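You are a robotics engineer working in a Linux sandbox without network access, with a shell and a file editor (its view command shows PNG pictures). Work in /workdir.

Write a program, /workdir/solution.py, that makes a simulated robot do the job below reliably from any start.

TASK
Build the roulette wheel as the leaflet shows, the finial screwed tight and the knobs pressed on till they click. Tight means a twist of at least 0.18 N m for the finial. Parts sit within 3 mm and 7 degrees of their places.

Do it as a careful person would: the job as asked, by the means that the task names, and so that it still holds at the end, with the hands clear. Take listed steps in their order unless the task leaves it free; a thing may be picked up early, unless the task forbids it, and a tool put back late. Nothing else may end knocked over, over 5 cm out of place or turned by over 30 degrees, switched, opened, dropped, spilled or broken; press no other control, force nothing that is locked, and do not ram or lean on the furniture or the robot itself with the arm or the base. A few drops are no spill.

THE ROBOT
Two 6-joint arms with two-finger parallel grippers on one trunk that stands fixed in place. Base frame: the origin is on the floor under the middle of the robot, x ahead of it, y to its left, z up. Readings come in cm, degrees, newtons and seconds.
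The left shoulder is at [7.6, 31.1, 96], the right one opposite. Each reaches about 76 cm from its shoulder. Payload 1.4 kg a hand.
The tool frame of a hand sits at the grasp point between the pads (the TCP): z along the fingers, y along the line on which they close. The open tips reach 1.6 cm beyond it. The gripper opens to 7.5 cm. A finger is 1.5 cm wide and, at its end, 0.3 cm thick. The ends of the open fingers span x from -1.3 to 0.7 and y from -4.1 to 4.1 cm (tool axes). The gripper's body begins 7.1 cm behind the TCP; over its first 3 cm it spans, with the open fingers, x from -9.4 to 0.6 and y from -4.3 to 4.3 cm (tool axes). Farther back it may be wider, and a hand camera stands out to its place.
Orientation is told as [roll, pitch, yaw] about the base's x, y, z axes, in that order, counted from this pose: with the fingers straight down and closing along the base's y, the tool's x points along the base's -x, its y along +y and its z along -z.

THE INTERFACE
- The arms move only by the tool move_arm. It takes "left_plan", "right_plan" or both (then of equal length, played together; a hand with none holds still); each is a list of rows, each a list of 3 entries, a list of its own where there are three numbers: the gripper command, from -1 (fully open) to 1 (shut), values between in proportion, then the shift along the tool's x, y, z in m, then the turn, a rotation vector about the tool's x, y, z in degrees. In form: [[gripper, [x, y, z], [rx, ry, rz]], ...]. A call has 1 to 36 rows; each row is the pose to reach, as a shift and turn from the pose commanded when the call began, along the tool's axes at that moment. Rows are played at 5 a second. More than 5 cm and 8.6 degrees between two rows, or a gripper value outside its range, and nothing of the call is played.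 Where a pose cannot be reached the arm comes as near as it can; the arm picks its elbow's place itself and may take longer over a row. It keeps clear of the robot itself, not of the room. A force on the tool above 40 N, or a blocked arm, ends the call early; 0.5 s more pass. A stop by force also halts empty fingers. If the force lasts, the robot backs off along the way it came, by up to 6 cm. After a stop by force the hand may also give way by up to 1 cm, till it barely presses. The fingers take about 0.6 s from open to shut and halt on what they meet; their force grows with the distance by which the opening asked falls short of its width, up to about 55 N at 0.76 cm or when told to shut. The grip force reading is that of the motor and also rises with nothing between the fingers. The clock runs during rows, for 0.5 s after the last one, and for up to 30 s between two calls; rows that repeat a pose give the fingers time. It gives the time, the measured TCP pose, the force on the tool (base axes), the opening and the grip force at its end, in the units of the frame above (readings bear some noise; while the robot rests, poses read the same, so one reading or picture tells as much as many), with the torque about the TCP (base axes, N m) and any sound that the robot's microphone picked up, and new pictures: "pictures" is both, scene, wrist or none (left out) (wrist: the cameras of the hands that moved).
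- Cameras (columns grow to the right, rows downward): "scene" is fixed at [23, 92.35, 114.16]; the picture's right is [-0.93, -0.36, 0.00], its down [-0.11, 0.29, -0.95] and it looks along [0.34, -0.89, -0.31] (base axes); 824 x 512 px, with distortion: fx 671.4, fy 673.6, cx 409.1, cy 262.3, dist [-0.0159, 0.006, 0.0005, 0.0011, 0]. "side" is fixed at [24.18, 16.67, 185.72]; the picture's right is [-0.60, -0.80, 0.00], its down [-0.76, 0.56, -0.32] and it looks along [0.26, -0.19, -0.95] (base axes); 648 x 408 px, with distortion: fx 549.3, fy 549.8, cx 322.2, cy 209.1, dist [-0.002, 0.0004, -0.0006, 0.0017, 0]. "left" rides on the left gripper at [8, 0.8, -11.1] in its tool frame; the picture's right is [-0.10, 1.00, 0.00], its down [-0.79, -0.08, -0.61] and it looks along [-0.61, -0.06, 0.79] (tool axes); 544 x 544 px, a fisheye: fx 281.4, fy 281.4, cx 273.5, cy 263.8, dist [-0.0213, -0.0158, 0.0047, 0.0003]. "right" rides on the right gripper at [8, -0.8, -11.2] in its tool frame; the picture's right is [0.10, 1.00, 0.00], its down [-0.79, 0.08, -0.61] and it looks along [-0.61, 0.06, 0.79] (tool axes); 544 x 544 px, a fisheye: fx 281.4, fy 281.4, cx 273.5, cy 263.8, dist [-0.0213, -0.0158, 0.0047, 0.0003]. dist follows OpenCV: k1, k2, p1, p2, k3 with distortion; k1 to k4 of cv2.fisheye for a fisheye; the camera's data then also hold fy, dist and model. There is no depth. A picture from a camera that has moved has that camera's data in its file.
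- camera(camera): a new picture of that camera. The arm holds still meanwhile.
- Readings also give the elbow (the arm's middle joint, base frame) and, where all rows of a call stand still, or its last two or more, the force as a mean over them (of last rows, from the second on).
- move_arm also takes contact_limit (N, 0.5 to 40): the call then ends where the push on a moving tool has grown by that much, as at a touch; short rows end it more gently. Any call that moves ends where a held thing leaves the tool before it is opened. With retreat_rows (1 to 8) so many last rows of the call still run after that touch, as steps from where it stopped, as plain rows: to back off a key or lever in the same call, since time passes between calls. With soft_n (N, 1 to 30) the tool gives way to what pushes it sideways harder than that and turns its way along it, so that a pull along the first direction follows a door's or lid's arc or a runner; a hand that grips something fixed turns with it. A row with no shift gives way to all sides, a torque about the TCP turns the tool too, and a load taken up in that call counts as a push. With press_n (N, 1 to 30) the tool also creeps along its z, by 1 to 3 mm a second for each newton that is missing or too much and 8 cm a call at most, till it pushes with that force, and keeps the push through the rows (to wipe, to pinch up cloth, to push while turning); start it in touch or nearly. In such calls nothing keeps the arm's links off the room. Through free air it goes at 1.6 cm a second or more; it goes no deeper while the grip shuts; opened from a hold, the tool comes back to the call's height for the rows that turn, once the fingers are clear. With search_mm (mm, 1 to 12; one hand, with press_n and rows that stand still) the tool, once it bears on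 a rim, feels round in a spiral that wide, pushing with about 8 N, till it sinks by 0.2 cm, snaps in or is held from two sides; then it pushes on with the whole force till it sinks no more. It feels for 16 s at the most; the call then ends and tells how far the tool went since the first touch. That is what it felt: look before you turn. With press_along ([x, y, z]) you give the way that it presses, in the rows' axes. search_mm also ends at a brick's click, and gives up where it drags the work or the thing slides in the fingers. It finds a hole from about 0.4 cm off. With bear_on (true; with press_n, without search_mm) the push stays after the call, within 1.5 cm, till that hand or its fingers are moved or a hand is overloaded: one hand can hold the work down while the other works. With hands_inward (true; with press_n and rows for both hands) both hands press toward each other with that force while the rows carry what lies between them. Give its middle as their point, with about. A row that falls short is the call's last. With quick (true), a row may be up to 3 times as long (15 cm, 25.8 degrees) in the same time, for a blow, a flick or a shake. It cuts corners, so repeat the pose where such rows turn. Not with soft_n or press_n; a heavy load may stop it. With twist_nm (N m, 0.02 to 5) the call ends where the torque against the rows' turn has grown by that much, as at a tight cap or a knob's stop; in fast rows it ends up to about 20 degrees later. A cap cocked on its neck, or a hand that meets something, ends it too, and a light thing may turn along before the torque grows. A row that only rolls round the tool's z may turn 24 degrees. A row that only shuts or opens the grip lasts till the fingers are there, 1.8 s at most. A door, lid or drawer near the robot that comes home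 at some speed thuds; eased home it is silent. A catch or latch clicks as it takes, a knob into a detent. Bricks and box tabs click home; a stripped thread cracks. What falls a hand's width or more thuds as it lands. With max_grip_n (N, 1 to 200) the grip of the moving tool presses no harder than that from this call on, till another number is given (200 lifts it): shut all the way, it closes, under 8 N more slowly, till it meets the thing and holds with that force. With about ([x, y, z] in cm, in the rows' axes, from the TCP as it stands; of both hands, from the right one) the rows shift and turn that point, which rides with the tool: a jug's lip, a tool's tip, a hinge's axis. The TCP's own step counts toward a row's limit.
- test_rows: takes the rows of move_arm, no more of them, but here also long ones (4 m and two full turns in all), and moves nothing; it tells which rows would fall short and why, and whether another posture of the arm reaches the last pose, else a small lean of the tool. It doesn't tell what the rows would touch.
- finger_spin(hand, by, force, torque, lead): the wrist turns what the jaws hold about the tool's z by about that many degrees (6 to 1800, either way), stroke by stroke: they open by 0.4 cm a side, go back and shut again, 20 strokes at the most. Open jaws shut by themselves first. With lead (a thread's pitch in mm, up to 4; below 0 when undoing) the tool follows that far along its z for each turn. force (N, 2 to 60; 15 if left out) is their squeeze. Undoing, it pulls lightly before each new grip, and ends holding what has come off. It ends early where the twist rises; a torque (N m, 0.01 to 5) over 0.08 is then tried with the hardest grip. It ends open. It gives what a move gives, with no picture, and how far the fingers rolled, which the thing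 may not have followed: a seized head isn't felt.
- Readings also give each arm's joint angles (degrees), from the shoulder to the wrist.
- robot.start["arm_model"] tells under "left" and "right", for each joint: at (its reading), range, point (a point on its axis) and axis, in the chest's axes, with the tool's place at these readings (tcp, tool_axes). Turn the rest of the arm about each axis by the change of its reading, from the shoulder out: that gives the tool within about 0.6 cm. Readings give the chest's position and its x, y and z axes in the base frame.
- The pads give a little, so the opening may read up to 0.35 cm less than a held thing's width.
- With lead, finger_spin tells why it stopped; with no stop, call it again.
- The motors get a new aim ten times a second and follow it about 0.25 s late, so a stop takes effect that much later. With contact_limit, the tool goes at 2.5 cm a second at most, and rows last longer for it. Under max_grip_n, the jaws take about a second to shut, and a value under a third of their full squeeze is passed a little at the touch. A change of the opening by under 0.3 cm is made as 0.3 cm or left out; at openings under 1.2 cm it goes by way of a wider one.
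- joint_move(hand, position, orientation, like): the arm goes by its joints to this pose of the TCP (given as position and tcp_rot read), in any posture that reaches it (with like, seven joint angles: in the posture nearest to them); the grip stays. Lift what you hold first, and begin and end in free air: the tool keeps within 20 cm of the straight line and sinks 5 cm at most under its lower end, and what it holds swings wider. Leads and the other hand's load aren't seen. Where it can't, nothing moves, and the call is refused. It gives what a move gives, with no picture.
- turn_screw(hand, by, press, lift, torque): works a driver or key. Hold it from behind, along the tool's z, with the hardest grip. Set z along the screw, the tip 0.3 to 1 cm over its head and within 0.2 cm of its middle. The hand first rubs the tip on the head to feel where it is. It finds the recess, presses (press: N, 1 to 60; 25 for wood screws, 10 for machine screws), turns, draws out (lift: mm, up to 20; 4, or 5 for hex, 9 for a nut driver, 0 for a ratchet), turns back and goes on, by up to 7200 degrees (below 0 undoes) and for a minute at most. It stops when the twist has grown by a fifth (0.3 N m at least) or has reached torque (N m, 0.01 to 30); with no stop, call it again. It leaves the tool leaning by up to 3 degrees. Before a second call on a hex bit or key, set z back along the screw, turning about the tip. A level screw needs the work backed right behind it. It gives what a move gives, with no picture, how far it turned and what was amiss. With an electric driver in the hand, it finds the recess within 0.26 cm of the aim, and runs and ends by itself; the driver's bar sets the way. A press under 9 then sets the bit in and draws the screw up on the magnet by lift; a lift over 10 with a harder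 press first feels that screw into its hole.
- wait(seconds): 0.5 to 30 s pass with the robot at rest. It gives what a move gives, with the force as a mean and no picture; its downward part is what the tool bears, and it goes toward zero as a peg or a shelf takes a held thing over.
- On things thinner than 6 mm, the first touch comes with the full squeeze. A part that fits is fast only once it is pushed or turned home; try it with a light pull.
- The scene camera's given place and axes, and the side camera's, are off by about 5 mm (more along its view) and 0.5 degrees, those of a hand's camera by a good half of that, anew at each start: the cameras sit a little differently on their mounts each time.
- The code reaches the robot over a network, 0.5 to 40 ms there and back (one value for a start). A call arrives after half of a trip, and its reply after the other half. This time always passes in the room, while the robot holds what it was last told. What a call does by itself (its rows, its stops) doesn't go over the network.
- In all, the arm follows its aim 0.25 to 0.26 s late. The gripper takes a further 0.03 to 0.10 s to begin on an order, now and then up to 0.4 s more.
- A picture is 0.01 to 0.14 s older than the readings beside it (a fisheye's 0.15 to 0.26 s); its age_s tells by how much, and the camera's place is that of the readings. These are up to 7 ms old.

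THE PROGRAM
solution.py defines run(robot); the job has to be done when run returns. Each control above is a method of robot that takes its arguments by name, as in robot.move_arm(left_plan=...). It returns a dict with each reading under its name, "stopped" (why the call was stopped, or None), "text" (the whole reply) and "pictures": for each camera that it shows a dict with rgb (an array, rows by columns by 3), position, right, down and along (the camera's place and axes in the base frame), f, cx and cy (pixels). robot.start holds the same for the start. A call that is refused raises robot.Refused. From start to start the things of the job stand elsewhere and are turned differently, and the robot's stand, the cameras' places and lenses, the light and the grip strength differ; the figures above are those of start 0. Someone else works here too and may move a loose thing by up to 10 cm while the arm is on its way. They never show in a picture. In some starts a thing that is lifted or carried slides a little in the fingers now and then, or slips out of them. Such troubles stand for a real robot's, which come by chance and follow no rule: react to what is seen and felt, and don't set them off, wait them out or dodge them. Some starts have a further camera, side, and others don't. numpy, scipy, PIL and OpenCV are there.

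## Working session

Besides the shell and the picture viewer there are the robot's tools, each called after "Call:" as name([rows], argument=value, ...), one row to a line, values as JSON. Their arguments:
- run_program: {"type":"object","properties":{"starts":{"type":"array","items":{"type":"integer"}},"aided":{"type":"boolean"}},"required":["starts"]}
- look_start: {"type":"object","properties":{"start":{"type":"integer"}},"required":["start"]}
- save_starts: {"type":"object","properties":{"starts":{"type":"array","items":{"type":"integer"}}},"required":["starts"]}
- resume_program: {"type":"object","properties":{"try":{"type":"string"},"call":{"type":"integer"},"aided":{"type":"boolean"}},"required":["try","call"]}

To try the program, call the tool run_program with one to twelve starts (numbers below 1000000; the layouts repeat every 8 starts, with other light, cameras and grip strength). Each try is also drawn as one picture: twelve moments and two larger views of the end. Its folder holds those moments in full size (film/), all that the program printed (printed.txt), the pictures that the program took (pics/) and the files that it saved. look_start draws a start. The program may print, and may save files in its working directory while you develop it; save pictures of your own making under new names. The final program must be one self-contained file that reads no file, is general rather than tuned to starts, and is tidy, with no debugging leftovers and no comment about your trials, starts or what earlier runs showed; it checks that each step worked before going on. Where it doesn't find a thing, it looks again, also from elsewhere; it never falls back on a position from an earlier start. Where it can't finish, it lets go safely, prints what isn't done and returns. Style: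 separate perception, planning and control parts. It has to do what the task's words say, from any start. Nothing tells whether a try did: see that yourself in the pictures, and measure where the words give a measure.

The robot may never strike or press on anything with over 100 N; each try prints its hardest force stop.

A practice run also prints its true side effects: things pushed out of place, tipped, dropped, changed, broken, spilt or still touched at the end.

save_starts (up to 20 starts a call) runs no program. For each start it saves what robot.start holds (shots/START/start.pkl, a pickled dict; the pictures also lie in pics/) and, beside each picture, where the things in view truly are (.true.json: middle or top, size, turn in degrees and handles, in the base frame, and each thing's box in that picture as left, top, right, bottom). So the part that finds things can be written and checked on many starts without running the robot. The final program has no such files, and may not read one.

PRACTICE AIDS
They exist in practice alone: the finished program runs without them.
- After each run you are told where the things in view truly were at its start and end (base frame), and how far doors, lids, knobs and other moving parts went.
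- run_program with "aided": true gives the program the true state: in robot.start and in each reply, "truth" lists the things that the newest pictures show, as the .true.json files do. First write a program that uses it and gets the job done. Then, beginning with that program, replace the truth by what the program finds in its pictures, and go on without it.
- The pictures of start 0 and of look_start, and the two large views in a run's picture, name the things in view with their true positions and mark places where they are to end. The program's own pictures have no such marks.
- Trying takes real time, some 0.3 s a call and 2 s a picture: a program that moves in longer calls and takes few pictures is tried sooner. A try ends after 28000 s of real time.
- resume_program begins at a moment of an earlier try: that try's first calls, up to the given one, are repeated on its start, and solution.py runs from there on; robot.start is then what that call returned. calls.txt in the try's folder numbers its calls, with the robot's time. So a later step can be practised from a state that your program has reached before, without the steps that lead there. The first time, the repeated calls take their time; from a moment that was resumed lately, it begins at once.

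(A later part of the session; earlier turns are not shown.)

Call:
run_program(starts=[104,105,106])

```text
start 104: the program ran to its end; ended at 2216 s after 935 calls; force stops 0; side effects: none; picture: runs/039_start104/film.png
truly, at the start (base frame, cm): roulette bowl middle [59.9, 4.3, 76.8], turned -91.0 degrees; ball bearing middle [49.1, 28.5, 74.5], turned -85.0 degrees; roulette rotor middle [67.3, -22.5, 79.0], turned -92.0 degrees; turret middle [42.5, 28.5, 75.7], turned -119.0 degrees; handle cross middle [65.0, 27.5, 74.7], turned -45.0 degrees; ball deflector middle [48.8, -19.2, 76.0], turned -89.0 degrees; ball deflector middle [48.9, -23.8, 76.0], turned -89.0 degrees; ball deflector middle [48.9, -28.4, 76.0], turned -89.0 degrees; ball deflector middle [49.0, -33.0, 76.0], turned -89.0 degrees; ball deflector middle [53.8, -19.2, 76.0], turned -89.0 degrees; ball deflector middle [53.9, -23.8, 76.0], turned -89.0 degrees; ball deflector middle [53.9, -28.4, 76.0], turned -89.0 degrees; ball deflector middle [54.0, -33.0, 76.0], turned -89.0 degrees; finial middle [46.6, 34.2, 75.7], turned -92.0 degrees; handle knob middle [55.1, 36.3, 74.9], turned -79.0 degrees; handle knob middle [56.8, 44.1, 74.9], turned -95.0 degrees
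truly, at the end (base frame, cm): roulette bowl middle [50.8, 7.0, 76.8], turned 10.0 degrees; ball bearing middle [50.8, 7.0, 75.5], turned 152.0 degrees; roulette rotor middle [50.8, 7.0, 81.0], turned -103.0 degrees; turret middle [50.9, 7.1, 82.1], turned 173.0 degrees; handle cross middle [50.9, 7.1, 84.5], turned -117.0 degrees; ball deflector middle [61.8, 8.8, 78.0], turned -81.0 degrees; ball deflector middle [59.9, 0.6, 78.0], turned -36.0 degrees; ball deflector middle [44.3, -2.1, 78.0], turned -125.0 degrees; ball deflector middle [39.8, 5.2, 78.0], turned 100.0 degrees; ball deflector middle [52.6, -4.0, 78.0], turned 9.0 degrees; ball deflector middle [41.7, 13.5, 78.0], turned -35.0 degrees; ball deflector middle [48.9, 18.0, 78.0], turned -170.0 degrees; ball deflector middle [57.3, 16.1, 78.0], turned 55.0 degrees; finial middle [50.8, 7.0, 86.7], turned 173.0 degrees; handle knob middle [48.8, 2.9, 85.3], turned 35.0 degrees; handle knob middle [53.0, 11.2, 85.3], turned 135.0 degrees
Stopped, as no arm can bring the knob to its seat. Not done: knob.

start 105: the program ran to its end; ended at 1332 s after 555 calls; force stops 0; side effects: none; picture: runs/039_start105/film.png
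truly, at the start (base frame, cm): roulette bowl middle [47.4, 4.2, 76.8], turned -45.0 degrees; ball bearing middle [17.7, 12.0, 74.5], turned -66.0 degrees; roulette rotor middle [71.6, -11.0, 79.0], turned -41.0 degrees; turret middle [27.6, 14.7, 75.7], turned -43.0 degrees; handle cross middle [33.5, 22.9, 74.7], turned -23.0 degrees; ball deflector middle [53.6, -22.8, 76.0], turned -48.0 degrees; ball deflector middle [56.7, -26.2, 76.0], turned -48.0 degrees; ball deflector middle [59.8, -29.6, 76.0], turned -48.0 degrees; ball deflector middle [62.8, -33.0, 76.0], turned -48.0 degrees; ball deflector middle [57.3, -19.4, 76.0], turned -48.0 degrees; ball deflector middle [60.4, -22.9, 76.0], turned -48.0 degrees; ball deflector middle [63.5, -26.3, 76.0], turned -48.0 degrees; ball deflector middle [66.6, -29.7, 76.0], turned -48.0 degrees; finial middle [23.7, 7.0, 75.7], turned -18.0 degrees; handle knob middle [17.4, 20.2, 74.9], turned -43.0 degrees; handle knob middle [20.9, 18.1, 74.9], turned -16.0 degrees
truly, at the end (base frame, cm): roulette bowl middle [47.4, 4.2, 76.8], turned -45.0 degrees; ball bearing middle [17.7, 12.0, 74.5], turned -66.0 degrees; roulette rotor middle [71.6, -11.0, 79.0], turned -41.0 degrees; turret middle [27.6, 14.7, 75.7], turned -43.0 degrees; handle cross middle [33.5, 22.9, 74.7], turned -23.0 degrees; ball deflector middle [55.3, -3.7, 78.0], turned 45.0 degrees; ball deflector middle [39.5, -3.7, 78.0], turned -45.0 degrees; ball deflector middle [58.5, 4.2, 78.0], turned 0.0 degrees; ball deflector middle [47.3, 15.3, 78.0], turned 90.0 degrees; ball deflector middle [39.5, 12.0, 78.0], turned 45.0 degrees; ball deflector middle [59.9, -22.7, 76.0], turned -48.0 degrees; ball deflector middle [63.1, -26.0, 75.9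], turned -47.0 degrees; ball deflector middle [36.2, 4.2, 78.0], turned 0.0 degrees; finial middle [23.7, 7.0, 75.7], turned -18.0 degrees; handle knob middle [17.4, 20.2, 74.9], turned -43.0 degrees; handle knob middle [20.9, 18.1, 74.9], turned -16.0 degrees
Stopped, as the deflector is not to be found. Not done: deflector, deflector, bearing, rotor, turret, cross, finial, knob, knob, knob, knob, tightening the finial.

start 106: the program ran to its end; ended at 909 s after 422 calls; force stops 0; side effects: none; picture: runs/039_start106/film.png
truly, at the start (base frame, cm): roulette bowl middle [34.1, -30.6, 76.8], turned -91.0 degrees; ball bearing middle [17.6, -7.5, 74.5], turned -86.0 degrees; roulette rotor middle [42.3, -59.8, 79.0], turned -89.0 degrees; turret middle [28.1, -7.8, 75.7], turned -94.0 degrees; handle cross middle [43.6, -6.9, 74.7], turned -18.0 degrees; ball deflector middle [22.8, -51.2, 76.0], turned -100.0 degrees; ball deflector middle [22.0, -55.7, 76.0], turned -100.0 degrees; ball deflector middle [21.2, -60.3, 76.0], turned -100.0 degrees; ball deflector middle [20.4, -64.8, 76.0], turned -100.0 degrees; ball deflector middle [27.7, -52.1, 76.0], turned -100.0 degrees; ball deflector middle [26.9, -56.6, 76.0], turned -100.0 degrees; ball deflector middle [26.1, -61.2, 76.0], turned -100.0 degrees; ball deflector middle [25.3, -65.7, 76.0], turned -100.0 degrees; finial middle [18.2, 0.9, 75.7], turned -86.0 degrees; handle knob middle [26.8, -12.2, 74.9], turned -75.0 degrees; handle knob middle [40.9, 8.2, 74.9], turned -94.0 degrees
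truly, at the end (base frame, cm): roulette bowl middle [34.1, -30.6, 76.8], turned -91.0 degrees; ball bearing middle [17.6, -7.5, 74.5], turned -86.0 degrees; roulette rotor middle [42.3, -59.8, 79.0], turned -89.0 degrees; turret middle [28.1, -7.8, 75.7], turned -94.0 degrees; handle cross middle [43.6, -6.9, 74.7], turned -18.0 degrees; ball deflector middle [41.9, -38.6, 78.0], turned -46.0 degrees; ball deflector middle [26.4, -22.6, 78.0], turned -46.0 degrees; ball deflector middle [45.3, -30.8, 78.0], turned -91.0 degrees; ball deflector middle [23.0, -30.4, 78.0], turned -91.0 degrees; ball deflector middle [34.4, -19.5, 78.0], turned -1.0 degrees; ball deflector middle [33.9, -41.8, 78.0], turned -1.0 degrees; ball deflector middle [42.2, -22.9, 78.0], turned 44.0 degrees; ball deflector middle [26.1, -38.3, 78.0], turned 44.0 degrees; finial middle [18.2, 0.9, 75.7], turned -86.0 degrees; handle knob middle [26.8, -12.2, 74.9], turned -75.0 degrees; handle knob middle [40.9, 8.2, 74.9], turned -94.0 degrees
Stopped, as there is no free way for the arm. Not done: bearing, rotor, turret, cross, finial, knob, knob, knob, knob, tightening the finial.
```

```bash
cd /workdir; grep -E "PLAN|TROUBLE|NOT SEATED|STOPPED|SHORT|HEARD|shift|stock|learn|spin|cross|twists|braking|no shot|END" runs/039_start104/notes.txt | grep -v " see \| glide\| confirm" | cut -c1-220
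```

```text
[33 42s] learn 4 21.45 [1.7 1.1 4.3 0.1] [59.72  3.57 74.6 ] -1.54 1
[33 46s] large cross 0.92 [64.75 26.5 ]
[33 47s] stock [('rot', 66.4, -23.3), ('tra', 50.7, -26.6), ('cro', 65.0, 26.6), ('scr', 82.7, 23.6), ('tur', 42.7, 27.8), ('fin', 46.7, 33.5), ('bea', 49.2, 27.8), ('kno', 69.8, 38.3), ('kno', 56.9, 43.2), ('kno', 48.0,
[71 96s] learn 16 115.01 [4.2 2.8 3.8 6.2 1.6 2.1 2.4 1.9 1.4 2.4 1.4 3.6 1.8 3.  1.5 1.8] [59.71  3.03 74.32] -2.13 1
[71 100s] large cross 0.94 [65.25 26.  ]
[71 102s] stock [('rot', 66.6, -23.8), ('tra', 50.8, -27.1), ('cro', 65.4, 26.0), ('scr', 83.5, 15.1), ('tur', 43.1, 27.5), ('fin', 47.2, 33.1), ('bea', 49.6, 27.5), ('kno', 48.4, 37.5), ('kno', 70.6, 37.8), ('kno', 55.6
[71 103s] PLAN deflector right 2.4 lean 25 yaws 90 -2 [ 48.36 -20.2 ] [59.3  -7.96 77.32]
[108 143s] PLAN deflector right 1.8 lean 20 yaws 90 88 [ 53.16 -20.07] [48.74  3.47 77.17]
[140 179s] PLAN deflector right 0.9 lean 15 yaws 90 43 [ 48.16 -24.67] [51.71 -4.24 77.19]
[173 215s] shift right 210.00 1 [-9. -4.  0.  0.  0. 60.]
[184 230s] no shot there is no free way for the arm
[184 231s] no shot there is no free way for the arm
[184 232s] no shot there is no free way for the arm
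[184 233s] no shot there is no free way for the arm
[184 234s] no shot there is no free way for the arm
[184 235s] no shot there is no free way for the arm
[184 235s] no shot there is no free way for the arm
[184 236s] no shot there is no free way for the arm
[184 238s] no shot there is no free way for the arm
[184 239s] no shot there is no free way for the arm
[184 240s] no shot there is no free way for the arm
[184 240s] no shot there is no free way for the arm
[184 241s] no shot there is no free way for the arm
[184 242s] no shot there is no free way for the arm
[184 243s] no shot there is no free way for the arm
[184 244s] no shot there is no free way for the arm
[184 244s] TROUBLE the bowl is nowhere to be seen seek_bowl:2052 <shift_bowl:2397 <shift_bowl:2473 <turn_slots_near:2479 <fetch:2448
[186 249s] PLAN deflector right 5.1 lean 40 yaws 90 99 [ 53.01 -24.73] [49.25  8.89 77.32]
[217 289s] PLAN deflector right 5.2 lean 40 yaws 270 9 [ 53.05 -33.83] [62.81  0.47 77.32]
[253 335s] PLAN deflector right 0.8 lean 10 yaws 271 54 [ 47.94 -34.16] [43.03  5.07 77.37]
[285 376s] PLAN deflector right 0.8 lean 10 yaws 91 9 [ 47.6  -29.38] [40.83 -2.9  77.3 ]
[325 425s] shift right 210.00 1 [ 0.  0.  0.  0.  0. 60.]
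[334 439s] no shot there is no free way for the arm
[334 440s] no shot there is no free way for the arm
[334 441s] no shot there is no free way for the arm
[334 442s] no shot there is no free way for the arm
[334 442s] no shot there is no free way for the arm
[334 443s] no shot there is no free way for the arm
[334 444s] no shot there is no free way for the arm
[334 445s] no shot there is no free way for the arm
[334 446s] no shot there is no free way for the arm
[334 446s] no shot there is no free way for the arm
[334 447s] no shot there is no free way for the arm
[334 447s] no shot there is no free way for the arm
[334 448s] no shot there is no free way for the arm
[334 448s] no shot there is no free way for the arm
[334 449s] no shot there is no free way for the arm
[334 449s] no shot there is no free way for the arm
[334 449s] TROUBLE the bowl is nowhere to be seen seek_bowl:2052 <shift_bowl:2397 <shift_bowl:2473 <turn_slots_near:2479 <fetch:2448
[337 453s] PLAN deflector right 2.0 lean 20 yaws 89 20 [ 52.53 -29.39] [47.7   7.24 77.32]
[369 491s] shift right 240.00 1 [-1.  9.  0.  0.  0.  0.]
[380 504s] no shot there is no free way for the arm
[380 505s] no shot there is no free way for the arm
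[380 506s] no shot there is no free way for the arm
[380 507s] no shot there is no free way for the arm
[380 508s] no shot there is no free way for the arm
[380 508s] no shot there is no free way for the arm
[380 509s] no shot there is no free way for the arm
[380 510s] no shot there is no free way for the arm
[380 511s] no shot there is no free way for the arm
[380 512s] no shot there is no free way for the arm
[380 513s] no shot there is no free way for the arm
[380 514s] no shot there is no free way for the arm
[380 515s] no shot there is no free way for the arm
[380 516s] no shot there is no free way for the arm
[380 516s] no shot there is no free way for the arm
[380 517s] no shot there is no free way for the arm
[380 517s] TROUBLE the bowl is nowhere to be seen seek_bowl:2052 <shift_bowl:2397 <shift_bowl:2473 <draw_bowl_in:2484 <advance:2436
[382 523s] shift left 127.50 -1 [0. 4. 0. 0. 0. 0.]
[386 527s] TROUBLE the bowl is not to be found look:2073 <shift_bowl:2383 <shift_bowl:2473 <draw_bowl_in:2484 <advance:2436
[391 534s] shift left 127.50 -1 [-2.  5.  0.  0.  0.  0.]
[400 547s] no shot there is no free way for the arm
[400 549s] no shot there is no free way for the arm
[400 550s] no shot there is no free way for the arm
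[400 551s] no shot there is no free way for the arm
[400 552s] no shot there is no free way for the arm
[400 553s] no shot there is no free way for the arm
[400 555s] no shot there is no free way for the arm
[400 556s] no shot there is no free way for the arm
[400 558s] no shot there is no free way for the arm
[400 559s] no shot there is no free way for the arm
[400 560s] no shot there is no free way for the arm
[400 561s] no shot there is no free way for the arm
[400 562s] no shot there is no free way for the arm
[400 564s] no shot there is no free way for the arm
[400 565s] no shot there is no free way for the arm
[400 566s] no shot there is no free way for the arm
[400 566s] TROUBLE the bowl is nowhere to be seen seek_bowl:2052 <shift_bowl:2397 <shift_bowl:2473 <draw_bowl_in:2484 <advance:2436
[402 572s] PLAN bearing left 0.1 lean 10 yaws -3 -28 [49.57 27.45] [50.98  6.15 75.32]
[433 613s] PLAN rotor right 2.8 lean 35 yaws 6 39 [ 66.57 -23.78] [50.62  5.84 76.2 ]
[479 678s] PLAN turret left 0.3 lean 15 yaws -4 -28 [43.07 27.52] [50.82  6.15 80.96]
[510 719s] PLAN cross left 2.0 lean 30 yaws 359 -28 [65.37 26.05] [50.86  5.92 84.05]
[523 733s] closed cross 2.15 [ 0.29 -0.15  1.83]
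[560 790s] PLAN finial left 0.4 lean 15 yaws 4 -28 [47.16 33.14] [50.82  5.83 86.  ]
[725 1073s] braking 11.23 [-0.54 -0.47 -1.07 -1.48  1.16  0.16]
[749 1120s] twists 0.06 [0.   0.03 0.08 0.11 0.15 0.27 0.28 0.28 0.32 0.2  0.26]
[761 1140s] cross 0.86 [-0.12  0.08  0.13 -0.39  0.42 -5.96]
[761 1142s] PLAN knob left 1.5 lean 10 yaws 10 -32 [48.45 37.45] [46.22  5.03 84.67]
[787 1186s] HEARD snap
[793 1196s] PLAN knob left 1.6 lean 10 yaws 6 -24 [55.58 34.98] [49.91 10.36 84.71]
[823 1240s] HEARD snap
[829 1250s] spin left 127.85 127.85 20.00
[849 1275s] cross 0.76 [ 0.04  0.01  0.06  0.24  0.19 -1.1 ]
[849 1277s] PLAN knob left 2.2 lean 15 yaws 14 -28 [57.53 42.76] [46.75  8.12 84.7 ]
[878 1319s] HEARD snap
[884 1329s] spin left 88.39 88.39 15.00
[904 1355s] cross 0.73 [ 0.19 -0.05 -0.08  0.29  0.05  0.88]
[904 1356s] PLAN knob left 6.5 lean 40 yaws 7 14 [70.56 37.85] [46.   40.   74.32]
[929 1385s] TROUBLE no arm can bring the knob to its seat fetch:2453 <advance:2441 <build:2423
[934 1391s] cross 0.73 [ 0.03 -0.01 -0.01  0.26  0.22 -0.14]
[934 1392s] TROUBLE no arm can bring the knob to its seat fetch:2453 <advance:2441 <build:2423
[935 1395s] END
```

View /workdir/runs/039_start104/film.png

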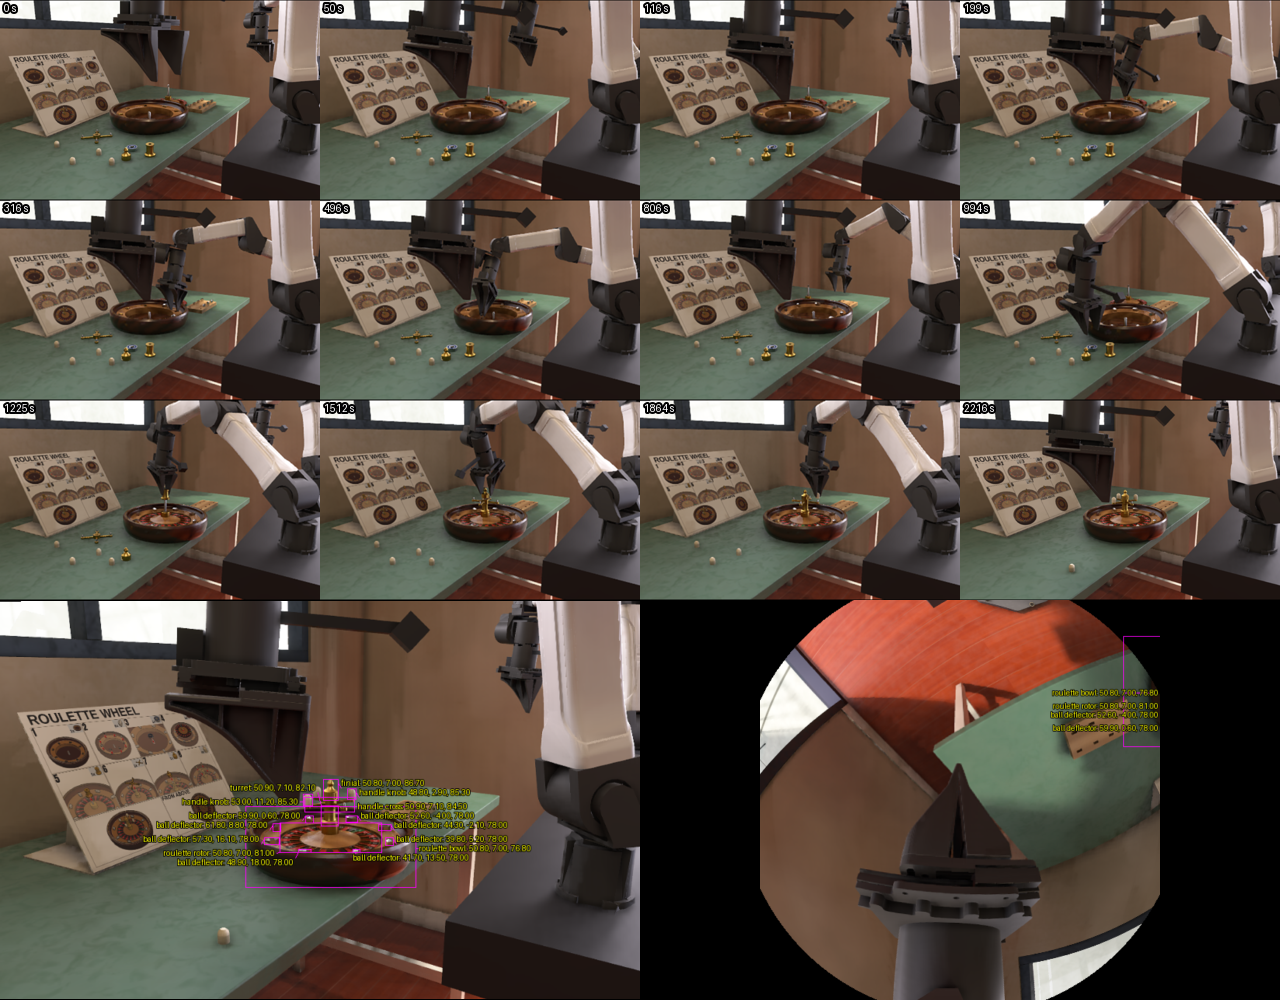

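```bash
cd /workdir; for r in 105 106; do echo == $r; grep -E "PLAN|TROUBLE|NOT SEATED|STOPPED|SHORT|HEARD|shift|stock|learn|spin|twists|braking|END" runs/039_start$r/notes.txt | grep -v " see \| glide\| confirm" | cut -c1-330; done
```

```text
== 105
[33 44s] learn 7 42.37 [1.4 2.2 2.3 2.  2.6 1.8 3.4] [46.57  4.41 74.27] -44.62 1
[33 49s] stock [('rot', 70.5, -10.5), ('tra', 59.4, -25.6), ('cro', 32.7, 23.1), ('scr', 63.7, 28.7), ('tur', 26.9, 15.0), ('fin', 23.0, 7.2), ('bea', 16.9, 12.5), ('kno', 31.3, 35.3), ('kno', 25.3, 30.7), ('kno', 16.5, 20.5), ('kno', 20.1, 18.4)]
[71 97s] learn 19 142.74 [2.9 4.3 1.6 2.5 4.5 2.6 3.2 2.  1.8 1.8 2.2 4.  3.3 2.8 1.4 2.2 2.5 2.1 2.5] [46.67  4.44 74.49] -44.43 1
[71 104s] stock [('rot', 70.7, -10.5), ('tra', 59.7, -25.7), ('cro', 32.7, 23.0), ('scr', 76.1, 12.2), ('scr', 62.7, 32.7), ('tur', 27.0, 14.6), ('fin', 23.1, 6.9), ('bea', 17.0, 12.0), ('kno', 16.7, 20.1), ('kno', 31.3, 35.3), ('kno', 25.3, 30.6), ('kno', 20.2, 18.1)]
[71 104s] PLAN deflector right 4.3 lean 40 yaws 313 91 [ 62.58 -32.49] [46.56 15.44 77.49]
[107 149s] PLAN deflector right 4.2 lean 40 yaws 313 1 [ 59.27 -29.22] [57.54  4.86 77.28]
[163 218s] TROUBLE the deflector does not go into its seat enter:2193 <seat:2167 <put:2138 <fetch:2456 <advance:2441
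[209 277s] TROUBLE the deflector does not go into its seat enter:2193 <seat:2167 <put:2138 <finish_carry:2467 <advance:2435
[255 338s] TROUBLE the deflector does not go into its seat enter:2193 <seat:2167 <put:2138 <finish_carry:2467 <advance:2435
[288 377s] PLAN deflector right 4.2 lean 40 yaws 311 0 [ 58.94 -29.26] [57.48  4.61 77.18]
[331 428s] PLAN deflector right 0.9 lean 10 yaws 312 -45 [ 55.86 -25.78] [38.92 -3.43 77.22]
[364 464s] PLAN deflector right 1.3 lean 20 yaws 313 46 [ 52.85 -22.2 ] [54.46 -2.84 77.23]
[410 518s] PLAN deflector right 0.8 lean 15 yaws 313 46 [ 56.51 -18.84] [38.68 12.06 77.22]
[444 559s] PLAN deflector right 1.5 lean 20 yaws 313 91 [ 59.44 -22.28] [46.75 -6.34 77.34]
[453 567s] TROUBLE the deflector is not to be found look:2073 <approach:2104 <take:2108 <fetch:2455 <advance:2441
[457 571s] PLAN deflector right 2.7 lean 25 yaws 314 91 [ 62.46 -25.58] [46.75 -6.34 77.34]
[471 583s] TROUBLE the deflector is not to be found take:2114 <fetch:2455 <advance:2441 <build:2423
[475 586s] PLAN deflector right 4.0 lean 35 yaws 314 91 [ 65.54 -28.97] [46.75 -6.34 77.34]
[536 664s] TROUBLE the deflector does not go into its seat enter:2193 <seat:2167 <put:2138 <fetch:2456 <advance:2441
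[554 688s] TROUBLE the deflector is not to be found fetch:2446 <advance:2441 <build:2423
[555 689s] END
== 106
[33 42s] learn 7 38.63 [0.2 0.1 3.  3.1 2.  1.7 3.8] [ 34.04 -31.3   75.04] -2.55 1
[33 46s] stock [('rot', 41.4, -60.5), ('tra', 23.4, -58.9), ('cro', 44.0, -7.9), ('scr', 65.8, -39.3), ('tur', 28.6, -8.6), ('fin', 18.9, 0.7), ('kno', 27.2, -12.9), ('kno', 41.6, 7.3), ('kno', 24.7, 8.5), ('kno', 23.2, -1.9)]
[71 94s] learn 19 143.07 [4.2 2.3 3.2 3.  1.3 2.3 5.1 3.2 1.3 1.1 2.6 2.4 2.8 2.8 3.2 3.5 1.2 2.2 2.6] [ 34.12 -31.44  74.22] -2.83 1
[71 101s] stock [('rot', 41.3, -60.6), ('tra', 23.4, -58.9), ('cro', 44.2, -8.1), ('scr', 66.4, -38.1), ('tur', 28.8, -8.6), ('fin', 19.1, 0.6), ('kno', 41.9, 7.2), ('kno', 27.4, -13.1), ('kno', 23.4, -1.9), ('kno', 25.0, 8.5)]
[71 101s] PLAN deflector right 1.1 lean 10 yaws 258 -93 [ 19.51 -65.2 ] [ 23.13 -30.9   77.22]
[101 134s] PLAN deflector right 0.8 lean 10 yaws 258 267 [ 20.24 -60.75] [ 45.2  -31.84  77.22]
[131 168s] PLAN deflector right 0.6 lean 10 yaws 258 43 [ 24.22 -66.23] [ 26.19 -38.89  77.21]
[161 203s] PLAN deflector right 0.5 lean 10 yaws 258 312 [ 21.17 -56.13] [ 26.83 -23.53  77.14]
[191 238s] PLAN deflector right 0.2 lean 10 yaws 258 43 [ 25.12 -61.54] [ 42.3  -23.68  77.2 ]
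[220 274s] PLAN deflector right 0.3 lean 10 yaws 258 -48 [ 22.07 -51.45] [ 41.55 -39.55  77.35]
[250 311s] PLAN deflector right 0.2 lean 10 yaws 258 -3 [ 25.96 -56.97] [ 33.66 -42.47  77.33]
[283 355s] PLAN deflector right 0.3 lean 10 yaws 258 357 [ 26.95 -52.41] [ 34.68 -20.74  77.27]
[313 391s] TROUBLE the bearing is not to be found fetch:2446 <advance:2441 <build:2423
[347 431s] stock [('rot', 41.3, -60.6), ('cro', 44.2, -8.1), ('scr', 67.8, -39.8), ('tur', 28.8, -8.5), ('fin', 19.1, 0.8), ('bea', 18.3, -7.8), ('kno', 27.3, -12.8), ('kno', 42.0, 7.3), ('kno', 25.0, 8.3), ('kno', 23.4, -1.9)]
[347 431s] PLAN bearing right 5.2 lean -10 yaws 1 -3 [18.33 -7.85] [ 34.   -31.56  75.22]
[354 444s] SHORT right hand out of reach, approached as far as the arm can: row 7 (row 7: the arm would meet the robot's body; short by 2.0 cm and 1.0 degrees)
[356 445s] SHORT right hand out of reach, approached as far as the arm can: row 3 (row 3: the arm would meet the robot's body; short by 0.4 cm and 0.0 degrees)
[357 446s] SHORT right hand out of reach, approached as far as the arm can: row 1 (row 1: the arm would meet the robot's body; short by 0.4 cm and 1.0 degrees)
[359 447s] SHORT right hand out of reach, approached as far as the arm can: row 1 (row 1: the arm would meet the robot's body; short by 0.6 cm and 0.0 degrees)
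[360 447s] SHORT right hand out of reach, approached as far as the arm can: row 1 (row 1: the arm would meet the robot's body; short by 0.8 cm and 0.0 degrees)
[361 447s] SHORT right hand out of reach, approached as far as the arm can: row 1 (row 1: the arm would meet the robot's body; short by 0.7 cm and 0.0 degrees)
[363 448s] SHORT right hand out of reach, approached as far as the arm can: row 1 (row 1: the arm would meet the robot's body; short by 0.7 cm and 0.0 degrees)
[364 449s] SHORT right hand out of reach, approached as far as the arm can: row 1 (row 1: the arm would meet the robot's body; short by 0.6 cm and 0.0 degrees)
[365 449s] SHORT right hand out of reach, approached as far as the arm can: row 1 (row 1: the arm would meet the robot's body; short by 0.6 cm and 0.0 degrees)
[368 451s] TROUBLE the bearing is not to be found take:2114 <fetch:2455 <advance:2441 <build:2423
[397 476s] SHORT right hand out of reach, approached as far as the arm can: row 1 (row 1: joint 4 at its end (1 is at the shoulder); short by 1.7 cm and 1.0 degrees)
[398 486s] stock [('rot', 41.2, -60.3), ('cro', 44.1, -7.9), ('scr', 70.3, -39.7), ('tur', 28.7, -8.3), ('fin', 19.2, 0.7), ('bea', 18.3, -7.6), ('kno', 41.9, 7.7), ('kno', 25.0, 8.4), ('kno', 17.4, -3.1)]
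[398 486s] PLAN bearing right 5.2 lean -10 yaws 1 -3 [18.34 -7.59] [ 34.03 -31.61  75.22]
[398 488s] TROUBLE there is no free way for the arm route:1411 <travel:1967 <go:1973 <approach:2089 <take:2108
[400 491s] SHORT right hand out of reach, approached as far as the arm can: row 2 (row 2: joint 4 at its end (1 is at the shoulder); short by 0.6 cm and 0.0 degrees)
[401 491s] SHORT right hand out of reach, approached as far as the arm can: row 3 (row 3: joint 4 at its end (1 is at the shoulder); short by 0.5 cm and 1.0 degrees)
[402 491s] SHORT right hand out of reach, approached as far as the arm can: row 3 (row 3: joint 4 at its end (1 is at the shoulder); short by 0.6 cm and 2.0 degrees)
[402 492s] PLAN bearing right 5.2 lean -10 yaws 1 -3 [18.34 -7.59] [ 34.03 -31.61  75.22]
[402 494s] TROUBLE there is no free way for the arm route:1411 <travel:1967 <go:1973 <approach:2089 <take:2108
[404 496s] SHORT right hand out of reach, approached as far as the arm can: row 3 (row 3: joint 4 at its end (1 is at the shoulder); short by 0.6 cm and 2.0 degrees)
[405 496s] SHORT right hand out of reach, approached as far as the arm can: row 2 (row 2: joint 4 at its end (1 is at the shoulder); short by 0.3 cm and 1.0 degrees)
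[406 496s] SHORT right hand out of reach, approached as far as the arm can: row 2 (row 2: joint 4 at its end (1 is at the shoulder); short by 0.4 cm and 1.0 degrees)
[406 497s] PLAN bearing right 5.2 lean -10 yaws 1 -3 [18.34 -7.59] [ 34.03 -31.61  75.22]
[406 499s] TROUBLE there is no free way for the arm route:1411 <travel:1967 <go:1973 <approach:2089 <take:2108
[408 501s] SHORT right hand out of reach, approached as far as the arm can: row 2 (row 2: joint 4 at its end (1 is at the shoulder); short by 0.5 cm and 0.0 degrees)
[409 501s] SHORT right hand out of reach, approached as far as the arm can: row 2 (row 2: joint 4 at its end (1 is at the shoulder); short by 0.3 cm and 0.0 degrees)
[410 501s] SHORT right hand out of reach, approached as far as the arm can: row 2 (row 2: joint 4 at its end (1 is at the shoulder); short by 0.3 cm and 0.0 degrees)
[410 502s] PLAN bearing right 5.2 lean -10 yaws 1 -3 [18.34 -7.59] [ 34.03 -31.61  75.22]
[410 503s] TROUBLE there is no free way for the arm route:1411 <travel:1967 <go:1973 <approach:2089 <take:2108
[412 504s] SHORT right hand out of reach, approached as far as the arm can: row 2 (row 2: joint 4 at its end (1 is at the shoulder); short by 0.4 cm and 0.0 degrees)
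[413 504s] SHORT right hand out of reach, approached as far as the arm can: row 3 (row 3: joint 4 at its end (1 is at the shoulder); short by 0.5 cm and 1.0 degrees)
[414 505s] SHORT right hand out of reach, approached as far as the arm can: row 2 (row 2: joint 4 at its end (1 is at the shoulder); short by 0.4 cm and 0.0 degrees)
[414 505s] PLAN bearing right 5.2 lean -10 yaws 1 -3 [18.34 -7.59] [ 34.03 -31.61  75.22]
[414 507s] TROUBLE there is no free way for the arm route:1411 <travel:1967 <go:1973 <approach:2089 <take:2108
[416 509s] SHORT right hand out of reach, approached as far as the arm can: row 2 (row 2: joint 4 at its end (1 is at the shoulder); short by 0.4 cm and 0.0 degrees)
[417 509s] SHORT right hand out of reach, approached as far as the arm can: row 2 (row 2: joint 4 at its end (1 is at the shoulder); short by 0.3 cm and 0.0 degrees)
[418 509s] SHORT right hand out of reach, approached as far as the arm can: row 2 (row 2: joint 4 at its end (1 is at the shoulder); short by 0.3 cm and 1.0 degrees)
[420 511s] SHORT right hand out of reach, approached as far as the arm can: row 2 (row 2: joint 4 at its end (1 is at the shoulder); short by 0.5 cm and 0.0 degrees)
[421 511s] SHORT right hand out of reach, approached as far as the arm can: row 2 (row 2: joint 4 at its end (1 is at the shoulder); short by 0.3 cm and 0.0 degrees)
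[422 511s] SHORT right hand out of reach, approached as far as the arm can: row 2 (row 2: joint 4 at its end (1 is at the shoulder); short by 0.3 cm and 1.0 degrees)
[422 511s] END
```

```bash
cd /workdir; sed -n '/^\[71 103s\] PLAN/,/^\[140 179s\]/p' runs/039_start104/notes.txt | cut -c1-200; sed -n '/^\[402 572s\] PLAN/,/^\[560 790s\]/p' runs/039_start104/notes.txt | cut -c1-200
```

```text
[71 103s] PLAN deflector right 2.4 lean 25 yaws 90 -2 [ 48.36 -20.2 ] [59.3  -7.96 77.32]
[74 107s] see tray 0.99 0.61 [-0.17  0.13 -0.22 -0.21 -0.09 -0.11]
[74 107s] see deflector 0.96 1.00 [ 0.01 -0.02 -0.02 -0.11 -0.   -0.88]
[78 110s] see deflector 0.88 1.00 [-0.02  0.05 -0.08  0.03 -0.16  0.69]
[82 113s] see deflector 0.80 1.00 [-0.05  0.02  0.04 -0.09 -0.12  0.24]
[83 113s] closed deflector 1.09 [0.76 0.1  2.71]
[85 115s] held 0.89 0.80 [ 0.01 -0.08  0.03  0.04  1.24  0.25]
[90 122s] held 0.92 0.80 [-0.01 -0.09  0.    0.09 -0.1   0.98]
[90 122s] see bowl 0.79 0.70 [ 0.03  0.05 -0.11 -0.06  0.26  0.24]
[93 126s] held 0.92 0.81 [ 0.01 -0.09  0.02 -0.2   0.46  0.41]
[93 126s] see bowl 0.77 0.61 [-0.01  0.02 -0.04  0.06  0.06 -0.02]
[97 132s] glide deflector (0, 0) -0.07 0.88 [ 0.33 -0.11]
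[101 137s] glide deflector (0.13, 0) -0.07 0.05 [0.   0.06]
[102 138s] glide deflector (0.13, 0) -0.35 0.30 [-0.04  0.07]
[108 143s] see bowl 0.75 0.58 [ 0.17  0.06  0.5   0.08 -0.25  0.04]
[108 143s] confirm deflector 0.91 1.00 [ 0.02 -0.03  0.06 -0.52  0.07  0.71]
[108 143s] PLAN deflector right 1.8 lean 20 yaws 90 88 [ 53.16 -20.07] [48.74  3.47 77.17]
[111 147s] see tray 0.99 0.65 [ 0.14 -0.07  0.08 -0.21 -0.08  0.22]
[111 147s] see deflector 0.95 1.00 [-0.   -0.02  0.01  0.   -0.01 -0.08]
[115 150s] see deflector 0.94 1.00 [-0.04  0.03 -0.05 -0.1  -0.05  0.27]
[119 154s] see deflector 0.93 1.00 [-0.05  0.03 -0.09  0.06 -0.   -0.07]
[120 155s] closed deflector 1.06 [0.49 0.   3.  ]
[122 157s] held 0.80 0.78 [ 0.06  0.    0.05 -0.01 -0.2  -0.28]
[122 157s] slid 0.81 0.78 [ 0.06 -0.    0.07  0.08  0.05 -0.1 ]
[125 162s] held 0.92 0.78 [ 0.    0.    0.02 -0.23  0.48 -0.04]
[125 162s] see bowl 0.86 0.65 [ 0.21  0.19  0.16  0.28 -0.07 -0.27]
[129 167s] held 0.80 0.78 [ 0.    0.01 -0.02 -0.03 -0.4  -0.45]
[129 167s] slid 0.80 0.78 [ 0.    0.01 -0.02 -0.03 -0.4  -0.45]
[129 167s] see bowl 0.82 0.59 [-0.17 -0.05 -0.14 -0.08  0.2   0.06]
[133 173s] glide deflector (0, 0) -0.07 0.16 [0.01 0.1 ]
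[134 174s] glide deflector (0, 0) -0.35 0.60 [0.06 0.07]
[140 179s] see bowl 0.84 0.59 [ 0.28  0.29  0.3   0.33 -0.4   0.01]
[402 572s] PLAN bearing left 0.1 lean 10 yaws -3 -28 [49.57 27.45] [50.98  6.15 75.32]
[405 575s] see bearing 0.94 1.00 [-0.11 -0.09 -0.34 -0.02 -0.03 -0.  ]
[409 579s] see bearing 0.91 1.00 [-0.03 -0.05 -0.02  0.06  0.14 -0.04]
[413 583s] see bearing 0.91 1.00 [ 0.01 -0.   -0.01 -0.02  0.03  0.  ]
[414 583s] closed bearing 2.94 [0.19 0.01 1.87]
[416 586s] held 0.91 0.85 [-0.03  0.    0.03  0.16  0.27 -0.03]
[420 591s] held 0.94 0.85 [-0.03  0.01  0.02 -0.08 -0.09  0.01]
[420 592s] see bowl 0.83 0.79 [-0.31 -0.22 -0.11 -0.11  0.45 -2.17]
[423 596s] held 0.93 0.85 [-0.03  0.01  0.02 -0.08 -0.08  0.01]
[423 596s] see bowl 0.82 0.74 [-0.05 -0.08 -0.01  0.07 -0.05 -0.16]
[427 604s] glide bearing (0, 0) 2.30 0.08 [ 0.15 -0.16]
[428 607s] glide bearing (0, 0) 0.30 0.33 [ 0.17 -0.13]
[429 609s] glide bearing (0, 0) -0.35 0.24 [ 0.13 -0.14]
[433 613s] see bowl 0.79 0.58 [ 0.    0.01 -0.    0.16  0.24  0.09]
[433 613s] confirm bearing 0.91 0.71 [ 0.07 -0.09 -0.05 -0.13 -0.63 -0.  ]
[433 613s] PLAN rotor right 2.8 lean 35 yaws 6 39 [ 66.57 -23.78] [50.62  5.84 76.2 ]
[437 619s] see rotor 0.90 0.96 [ 0.21  0.02 -0.2  -0.37  0.1  -0.01]
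[441 623s] see rotor 0.91 0.98 [-0.02 -0.04 -0.04 -0.02  0.01 -0.02]
[445 627s] see rotor 0.92 1.00 [-0.02 -0.    0.    0.   -0.02 -0.  ]
[446 628s] closed rotor 0.69 [4.47 0.11 7.2 ]
[450 633s] held 0.92 0.92 [-0.04 -0.1   0.04 -0.05 -0.27  0.03]
[453 638s] held 0.93 0.92 [-0.04 -0.09  0.05 -0.06 -0.34  0.04]
[453 638s] see bowl 0.86 0.44 [ 0.29  0.19  0.41  0.18  0.01 -0.01]
[457 644s] held 0.91 0.92 [-0.03 -0.09  0.05 -0.09 -0.18  0.07]
[457 644s] see bowl 0.83 0.58 [-0.09  0.12 -0.04 -0.05 -0.06  0.07]
[461 651s] glide rotor (0, 0) 1.30 0.32 [ 0.02 -0.07]
[462 654s] glide rotor (0, 0) -0.35 0.75 [ 0.1  -0.01]
[467 662s] glide rotor (0.13, 0) 1.30 0.58 [0.12 0.12]
[472 670s] glide rotor (-0.13, 0) 1.30 0.26 [0.09 0.02]
[473 673s] glide rotor (-0.13, 0) -0.35 0.43 [0.13 0.07]
[479 678s] see bowl 0.86 0.69 [-0.02 -0.09 -0.13 -0.03  0.33  0.1 ]
[479 678s] confirm rotor 0.91 0.93 [ 0.07  0.03 -0.08  0.12 -0.26 -0.02]
[479 678s] PLAN turret left 0.3 lean 15 yaws -4 -28 [43.07 27.52] [50.82  6.15 80.96]
[483 683s] see turret 0.89 1.00 [-0.07 -0.11 -0.27  0.07 -0.25 -0.  ]
[486 686s] see turret 0.91 1.00 [-0.05 -0.08  0.    0.07  0.01 -0.01]
[489 689s] see turret 0.91 1.00 [-0.01  0.04 -0.05 -0.02  0.03  0.04]
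[490 689s] closed turret 2.18 [0.53 0.04 2.95]
[492 692s] held 0.90 0.78 [ 0.05 -0.02  0.   -0.04  0.23  0.01]
[495 696s] held 0.94 0.78 [ 0.05 -0.01 -0.01 -0.08  0.08  0.02]
[495 696s] see rotor 0.91 0.96 [-0.02 -0.29 -0.29 -0.29 -0.17 -0.  ]
[499 701s] held 0.94 0.78 [ 0.05 -0.02 -0.01 -0.03  0.08  0.01]
[499 701s] see rotor 0.91 0.91 [ 0.05  0.07 -0.02 -0.06 -0.08 -0.01]
[503 707s] glide turret (0, 0) 4.70 -0.05 [ 0.02 -0.03]
[504 711s] glide turret (0, 0) 2.70 0.24 [ 0.13 -0.07]
[505 713s] glide turret (0, 0) 0.70 0.32 [ 0.11 -0.03]
[506 716s] glide turret (0, 0) -0.35 0.28 [ 0.08 -0.07]
[510 719s] see rotor 0.90 0.81 [-0.1  -0.12 -0.06  0.06  0.17 -0.02]
[510 719s] confirm turret 0.89 0.96 [ 0.1   0.04 -0.   -0.32 -0.21  0.  ]
[510 719s] PLAN cross left 2.0 lean 30 yaws 359 -28 [65.37 26.05] [50.86  5.92 84.05]
[514 724s] see cross 0.87 1.00 [-0.24 -0.07 -0.26  0.02  0.45  0.08]
[518 728s] see cross 0.89 0.92 [-0.02 -0.02 -0.05 -0.01  0.06 -0.07]
[522 732s] see cross 0.89 0.72 [ 0.02  0.01 -0.04  0.02  0.09 -0.03]
[523 733s] closed cross 2.15 [ 0.29 -0.15  1.83]
[526 737s] held 0.88 0.74 [ 0.18  0.19 -0.07  0.23  0.58  0.29]
[526 737s] slid 0.89 0.74 [ 0.19  0.19 -0.09  0.38  0.63  0.35]
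[529 742s] held 0.86 0.74 [ 0.02 -0.01 -0.04 -0.42 -0.07  0.09]
[529 742s] see rotor 0.91 0.79 [-0.03 -0.11  0.09 -0.37 -0.17 -0.01]
[533 748s] held 0.87 0.74 [ 0.02 -0.   -0.04 -0.3   0.05  0.07]
[533 749s] see rotor 0.91 0.79 [-0.01  0.01 -0.04 -0.04  0.03 -0.02]
[537 755s] glide cross (0, 0) 1.30 0.47 [-0.08 -0.09]
[540 760s] glide cross (0.13, 0) 1.30 1.06 [ 0.19 -0.21]
[544 767s] glide cross (-0.13, 0) 1.30 0.50 [ 0.09 -0.11]
[549 775s] glide cross (0, 0.13) 1.30 0.48 [-0.06 -0.11]
[554 783s] glide cross (0, -0.13) 1.30 0.42 [0.05 0.1 ]
[555 786s] glide cross (0, -0.13) -0.35 0.50 [-0.01  0.01]
[560 790s] see rotor 0.91 0.73 [ 0.01  0.04 -0.03  0.12  0.12 -0.01]
```

```bash
cd /workdir; sed -n '/^\[107 149s\] PLAN/,/^\[364 464s\]/p' runs/039_start105/notes.txt | cut -c1-200 | grep -v "slid"; 
```

```text
[107 149s] PLAN deflector right 4.2 lean 40 yaws 313 1 [ 59.27 -29.22] [57.54  4.86 77.28]
[110 152s] see tray 0.98 0.71 [-0.15 -0.13  0.1  -0.02  0.14 -0.36]
[110 152s] see deflector 0.84 1.00 [ 0.01  0.07  0.06 -0.02 -0.06 -0.12]
[114 156s] see deflector 0.96 1.00 [ 0.07 -0.01 -0.07 -0.03  0.26  0.08]
[118 160s] see deflector 0.88 1.00 [ 0.07  0.01 -0.07 -0.38 -0.11 -0.46]
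[119 160s] closed deflector 1.08 [1.04 0.14 2.65]
[121 163s] held 0.80 0.70 [-0.01 -0.11  0.03 -0.51  0.19 -0.17]
[124 168s] held 0.89 0.70 [-0.   -0.1   0.02 -0.47  0.37  0.21]
[124 168s] see bowl 0.89 0.39 [ 0.06 -0.2   0.06 -0.22  0.74 -0.37]
[128 173s] held 0.90 0.71 [ 0.   -0.11  0.02 -0.46  0.46  0.27]
[128 174s] see bowl 0.79 0.37 [ 0.03 -0.05 -0.08  0.01  0.08  0.02]
[132 180s] glide deflector (0, 0) -0.07 0.51 [0.29 0.09]
[137 187s] glide deflector (0.13, 0) -0.07 0.83 [0.25 0.13]
[142 193s] glide deflector (-0.13, 0) -0.07 0.94 [0.21 0.32]
[147 199s] glide deflector (0, 0.13) -0.07 0.84 [0.36 0.31]
[152 205s] glide deflector (0, -0.13) -0.07 0.52 [0.28 0.23]
[157 211s] glide deflector (0.27, 0) -0.07 0.82 [0.56 0.07]
[162 218s] glide deflector (-0.27, 0) -0.07 0.76 [0.5  0.04]
[163 218s] TROUBLE the deflector does not go into its seat enter:2193 <seat:2167 <put:2138 <fetch:2456 <advance:2441
[170 227s] held 0.93 0.71 [ 0.01 -0.1   0.03 -0.32  1.34 -0.1 ]
[170 227s] see bowl 0.80 0.68 [-0.14  0.11  0.05  0.2   0.61 -0.09]
[174 232s] held 0.93 0.71 [ 0.01 -0.11  0.03 -0.41  1.47  0.15]
[174 233s] see bowl 0.74 0.65 [ 0.02 -0.09 -0.08 -0.23  0.04 -0.06]
[178 238s] glide deflector (0, 0) -0.07 0.83 [0.36 0.18]
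[183 244s] glide deflector (0.13, 0) -0.07 0.62 [0.18 0.22]
[188 251s] glide deflector (-0.13, 0) -0.07 0.81 [0.24 0.16]
[193 257s] glide deflector (0, 0.13) -0.07 0.72 [0.21 0.21]
[198 264s] glide deflector (0, -0.13) -0.07 0.80 [0.2 0.1]
[203 270s] glide deflector (0.27, 0) -0.07 0.80 [0.42 0.08]
[208 276s] glide deflector (-0.27, 0) -0.07 0.78 [0.25 0.31]
[209 277s] TROUBLE the deflector does not go into its seat enter:2193 <seat:2167 <put:2138 <finish_carry:2467 <advance:2435
[216 285s] held 0.91 0.71 [-0.   -0.11  0.03 -0.15  1.07 -0.02]
[216 286s] see bowl 0.77 0.68 [ 0.04 -0.02  0.08  0.14  0.63 -0.11]
[220 291s] held 0.87 0.70 [-0.01 -0.11  0.02 -0.09  0.75  0.33]
[220 291s] see bowl 0.75 0.65 [-0.07  0.08 -0.13 -0.11  0.05  0.19]
[224 297s] glide deflector (0, 0) -0.07 0.64 [0.11 0.31]
[229 303s] glide deflector (0.13, 0) -0.07 0.59 [0.06 0.27]
[234 311s] glide deflector (-0.13, 0) -0.07 0.87 [0.2  0.17]
[239 317s] glide deflector (0, 0.13) -0.07 0.78 [0.23 0.16]
[244 323s] glide deflector (0, -0.13) -0.07 0.76 [0.32 0.4 ]
[249 330s] glide deflector (0.27, 0) -0.07 0.73 [0.1  0.17]
[254 337s] glide deflector (-0.27, 0) -0.07 0.70 [0.37 0.42]
[255 338s] TROUBLE the deflector does not go into its seat enter:2193 <seat:2167 <put:2138 <finish_carry:2467 <advance:2435
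[260 345s] held 0.85 0.71 [-0.02 -0.07  0.01 -0.56  0.79 -0.53]
[260 345s] see tray 0.99 0.66 [-0.24 -0.08  0.09 -0.32  0.36 -0.46]
[262 347s] held 0.80 0.70 [-0.03 -0.09  0.01 -0.41  0.16 -0.06]
[262 347s] see tray 0.99 0.61 [-0.06  0.1  -0.04 -0.23  0.32  0.07]
[266 353s] glide deflector (0, 0) -0.07 0.59 [ 0.2  -0.01]
[271 359s] glide deflector (0.13, 0) -0.07 0.45 [0.1  0.02]
[276 366s] glide deflector (-0.13, 0) -0.07 0.58 [-0.07  0.03]
[281 371s] glide deflector (0, 0.13) -0.07 0.32 [ 0.08 -0.15]
[282 373s] glide deflector (0, 0.13) -0.35 0.28 [ 0.11 -0.08]
[288 377s] see tray 0.97 0.66 [-0.05  0.1  -0.01  0.09  0.06 -0.05]
[288 377s] confirm deflector 0.88 1.00 [ 0.02  0.08 -0.05  0.26  1.69  0.16]
[288 377s] PLAN deflector right 4.2 lean 40 yaws 311 0 [ 58.94 -29.26] [57.48  4.61 77.18]
[292 381s] see tray 0.99 0.70 [-0.01  0.03  0.07 -0.31  0.54  0.01]
[292 381s] see deflector 0.85 1.00 [ 0.04  0.14  0.   -0.02  0.17 -0.18]
[296 385s] see deflector 0.93 1.00 [ 0.08 -0.06 -0.12 -0.08  0.11 -0.03]
[300 389s] see deflector 0.78 1.00 [-0.11 -0.05  0.   -0.14  0.02  0.17]
[301 389s] closed deflector 1.08 [ 1.1 -0.2  2.4]
[303 392s] held 0.77 0.65 [-0.02  0.18 -0.02  0.24  0.8  -0.47]
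[306 397s] held 0.80 0.67 [ 0.01  0.01  0.01  0.29  0.56 -0.19]
[306 397s] see bowl 0.85 0.38 [ 0.18 -0.14  0.12 -0.27  0.77 -0.14]
[310 402s] held 0.94 0.65 [0.01 0.01 0.01 0.31 0.19 0.28]
[310 402s] see bowl 0.77 0.37 [-0.01  0.02 -0.08 -0.    0.06  0.12]
[314 409s] glide deflector (0, 0) -0.07 0.50 [0.08 0.08]
[319 415s] glide deflector (0.13, 0) -0.07 0.96 [0.65 0.29]
[324 422s] glide deflector (-0.13, 0) -0.07 0.19 [0.21 0.09]
[325 423s] glide deflector (-0.13, 0) -0.35 0.41 [0.24 0.06]
[331 428s] see bowl 0.67 0.39 [ 0.03 -0.07  0.01  0.22 -0.02  0.29]
[331 428s] confirm deflector 0.91 1.00 [ 0.03 -0.03  0.17  0.48 -0.84  1.11]
[331 428s] PLAN deflector right 0.9 lean 10 yaws 312 -45 [ 55.86 -25.78] [38.92 -3.43 77.22]
[336 434s] see tray 0.99 0.75 [0.15 0.25 0.07 0.09 0.24 0.6 ]
[336 434s] see deflector 0.94 1.00 [-0.    0.03  0.08 -0.08 -0.05 -0.13]
[340 437s] see deflector 0.88 1.00 [-0.    0.   -0.1  -0.1   0.02 -0.18]
[344 441s] see deflector 0.89 1.00 [-0.05 -0.06 -0.01 -0.03  0.04  0.14]
[345 441s] closed deflector 1.08 [ 0.43 -0.2   3.14]
[348 446s] held 0.71 0.78 [-0.04  0.03 -0.07 -0.2  -0.88 -0.33]
[351 450s] held 0.91 0.74 [-0.   -0.01  0.    0.15 -0.28  0.35]
[351 450s] see bowl 0.85 0.69 [-0.02  0.27  0.13  0.62  0.11  0.7 ]
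[355 455s] held 0.91 0.76 [-0.01  0.    0.01  0.14 -0.31 -0.07]
[355 455s] see bowl 0.80 0.56 [-0.11  0.1  -0.12 -0.16  0.04  0.13]
[359 460s] glide deflector (0, 0) -0.07 0.26 [-0.05 -0.07]
[360 461s] glide deflector (0, 0) -0.35 0.53 [-0.06 -0.05]
[364 464s] see bowl 0.82 0.59 [ 0.05 -0.07  0.08 -0.08  0.02  0.09]
```

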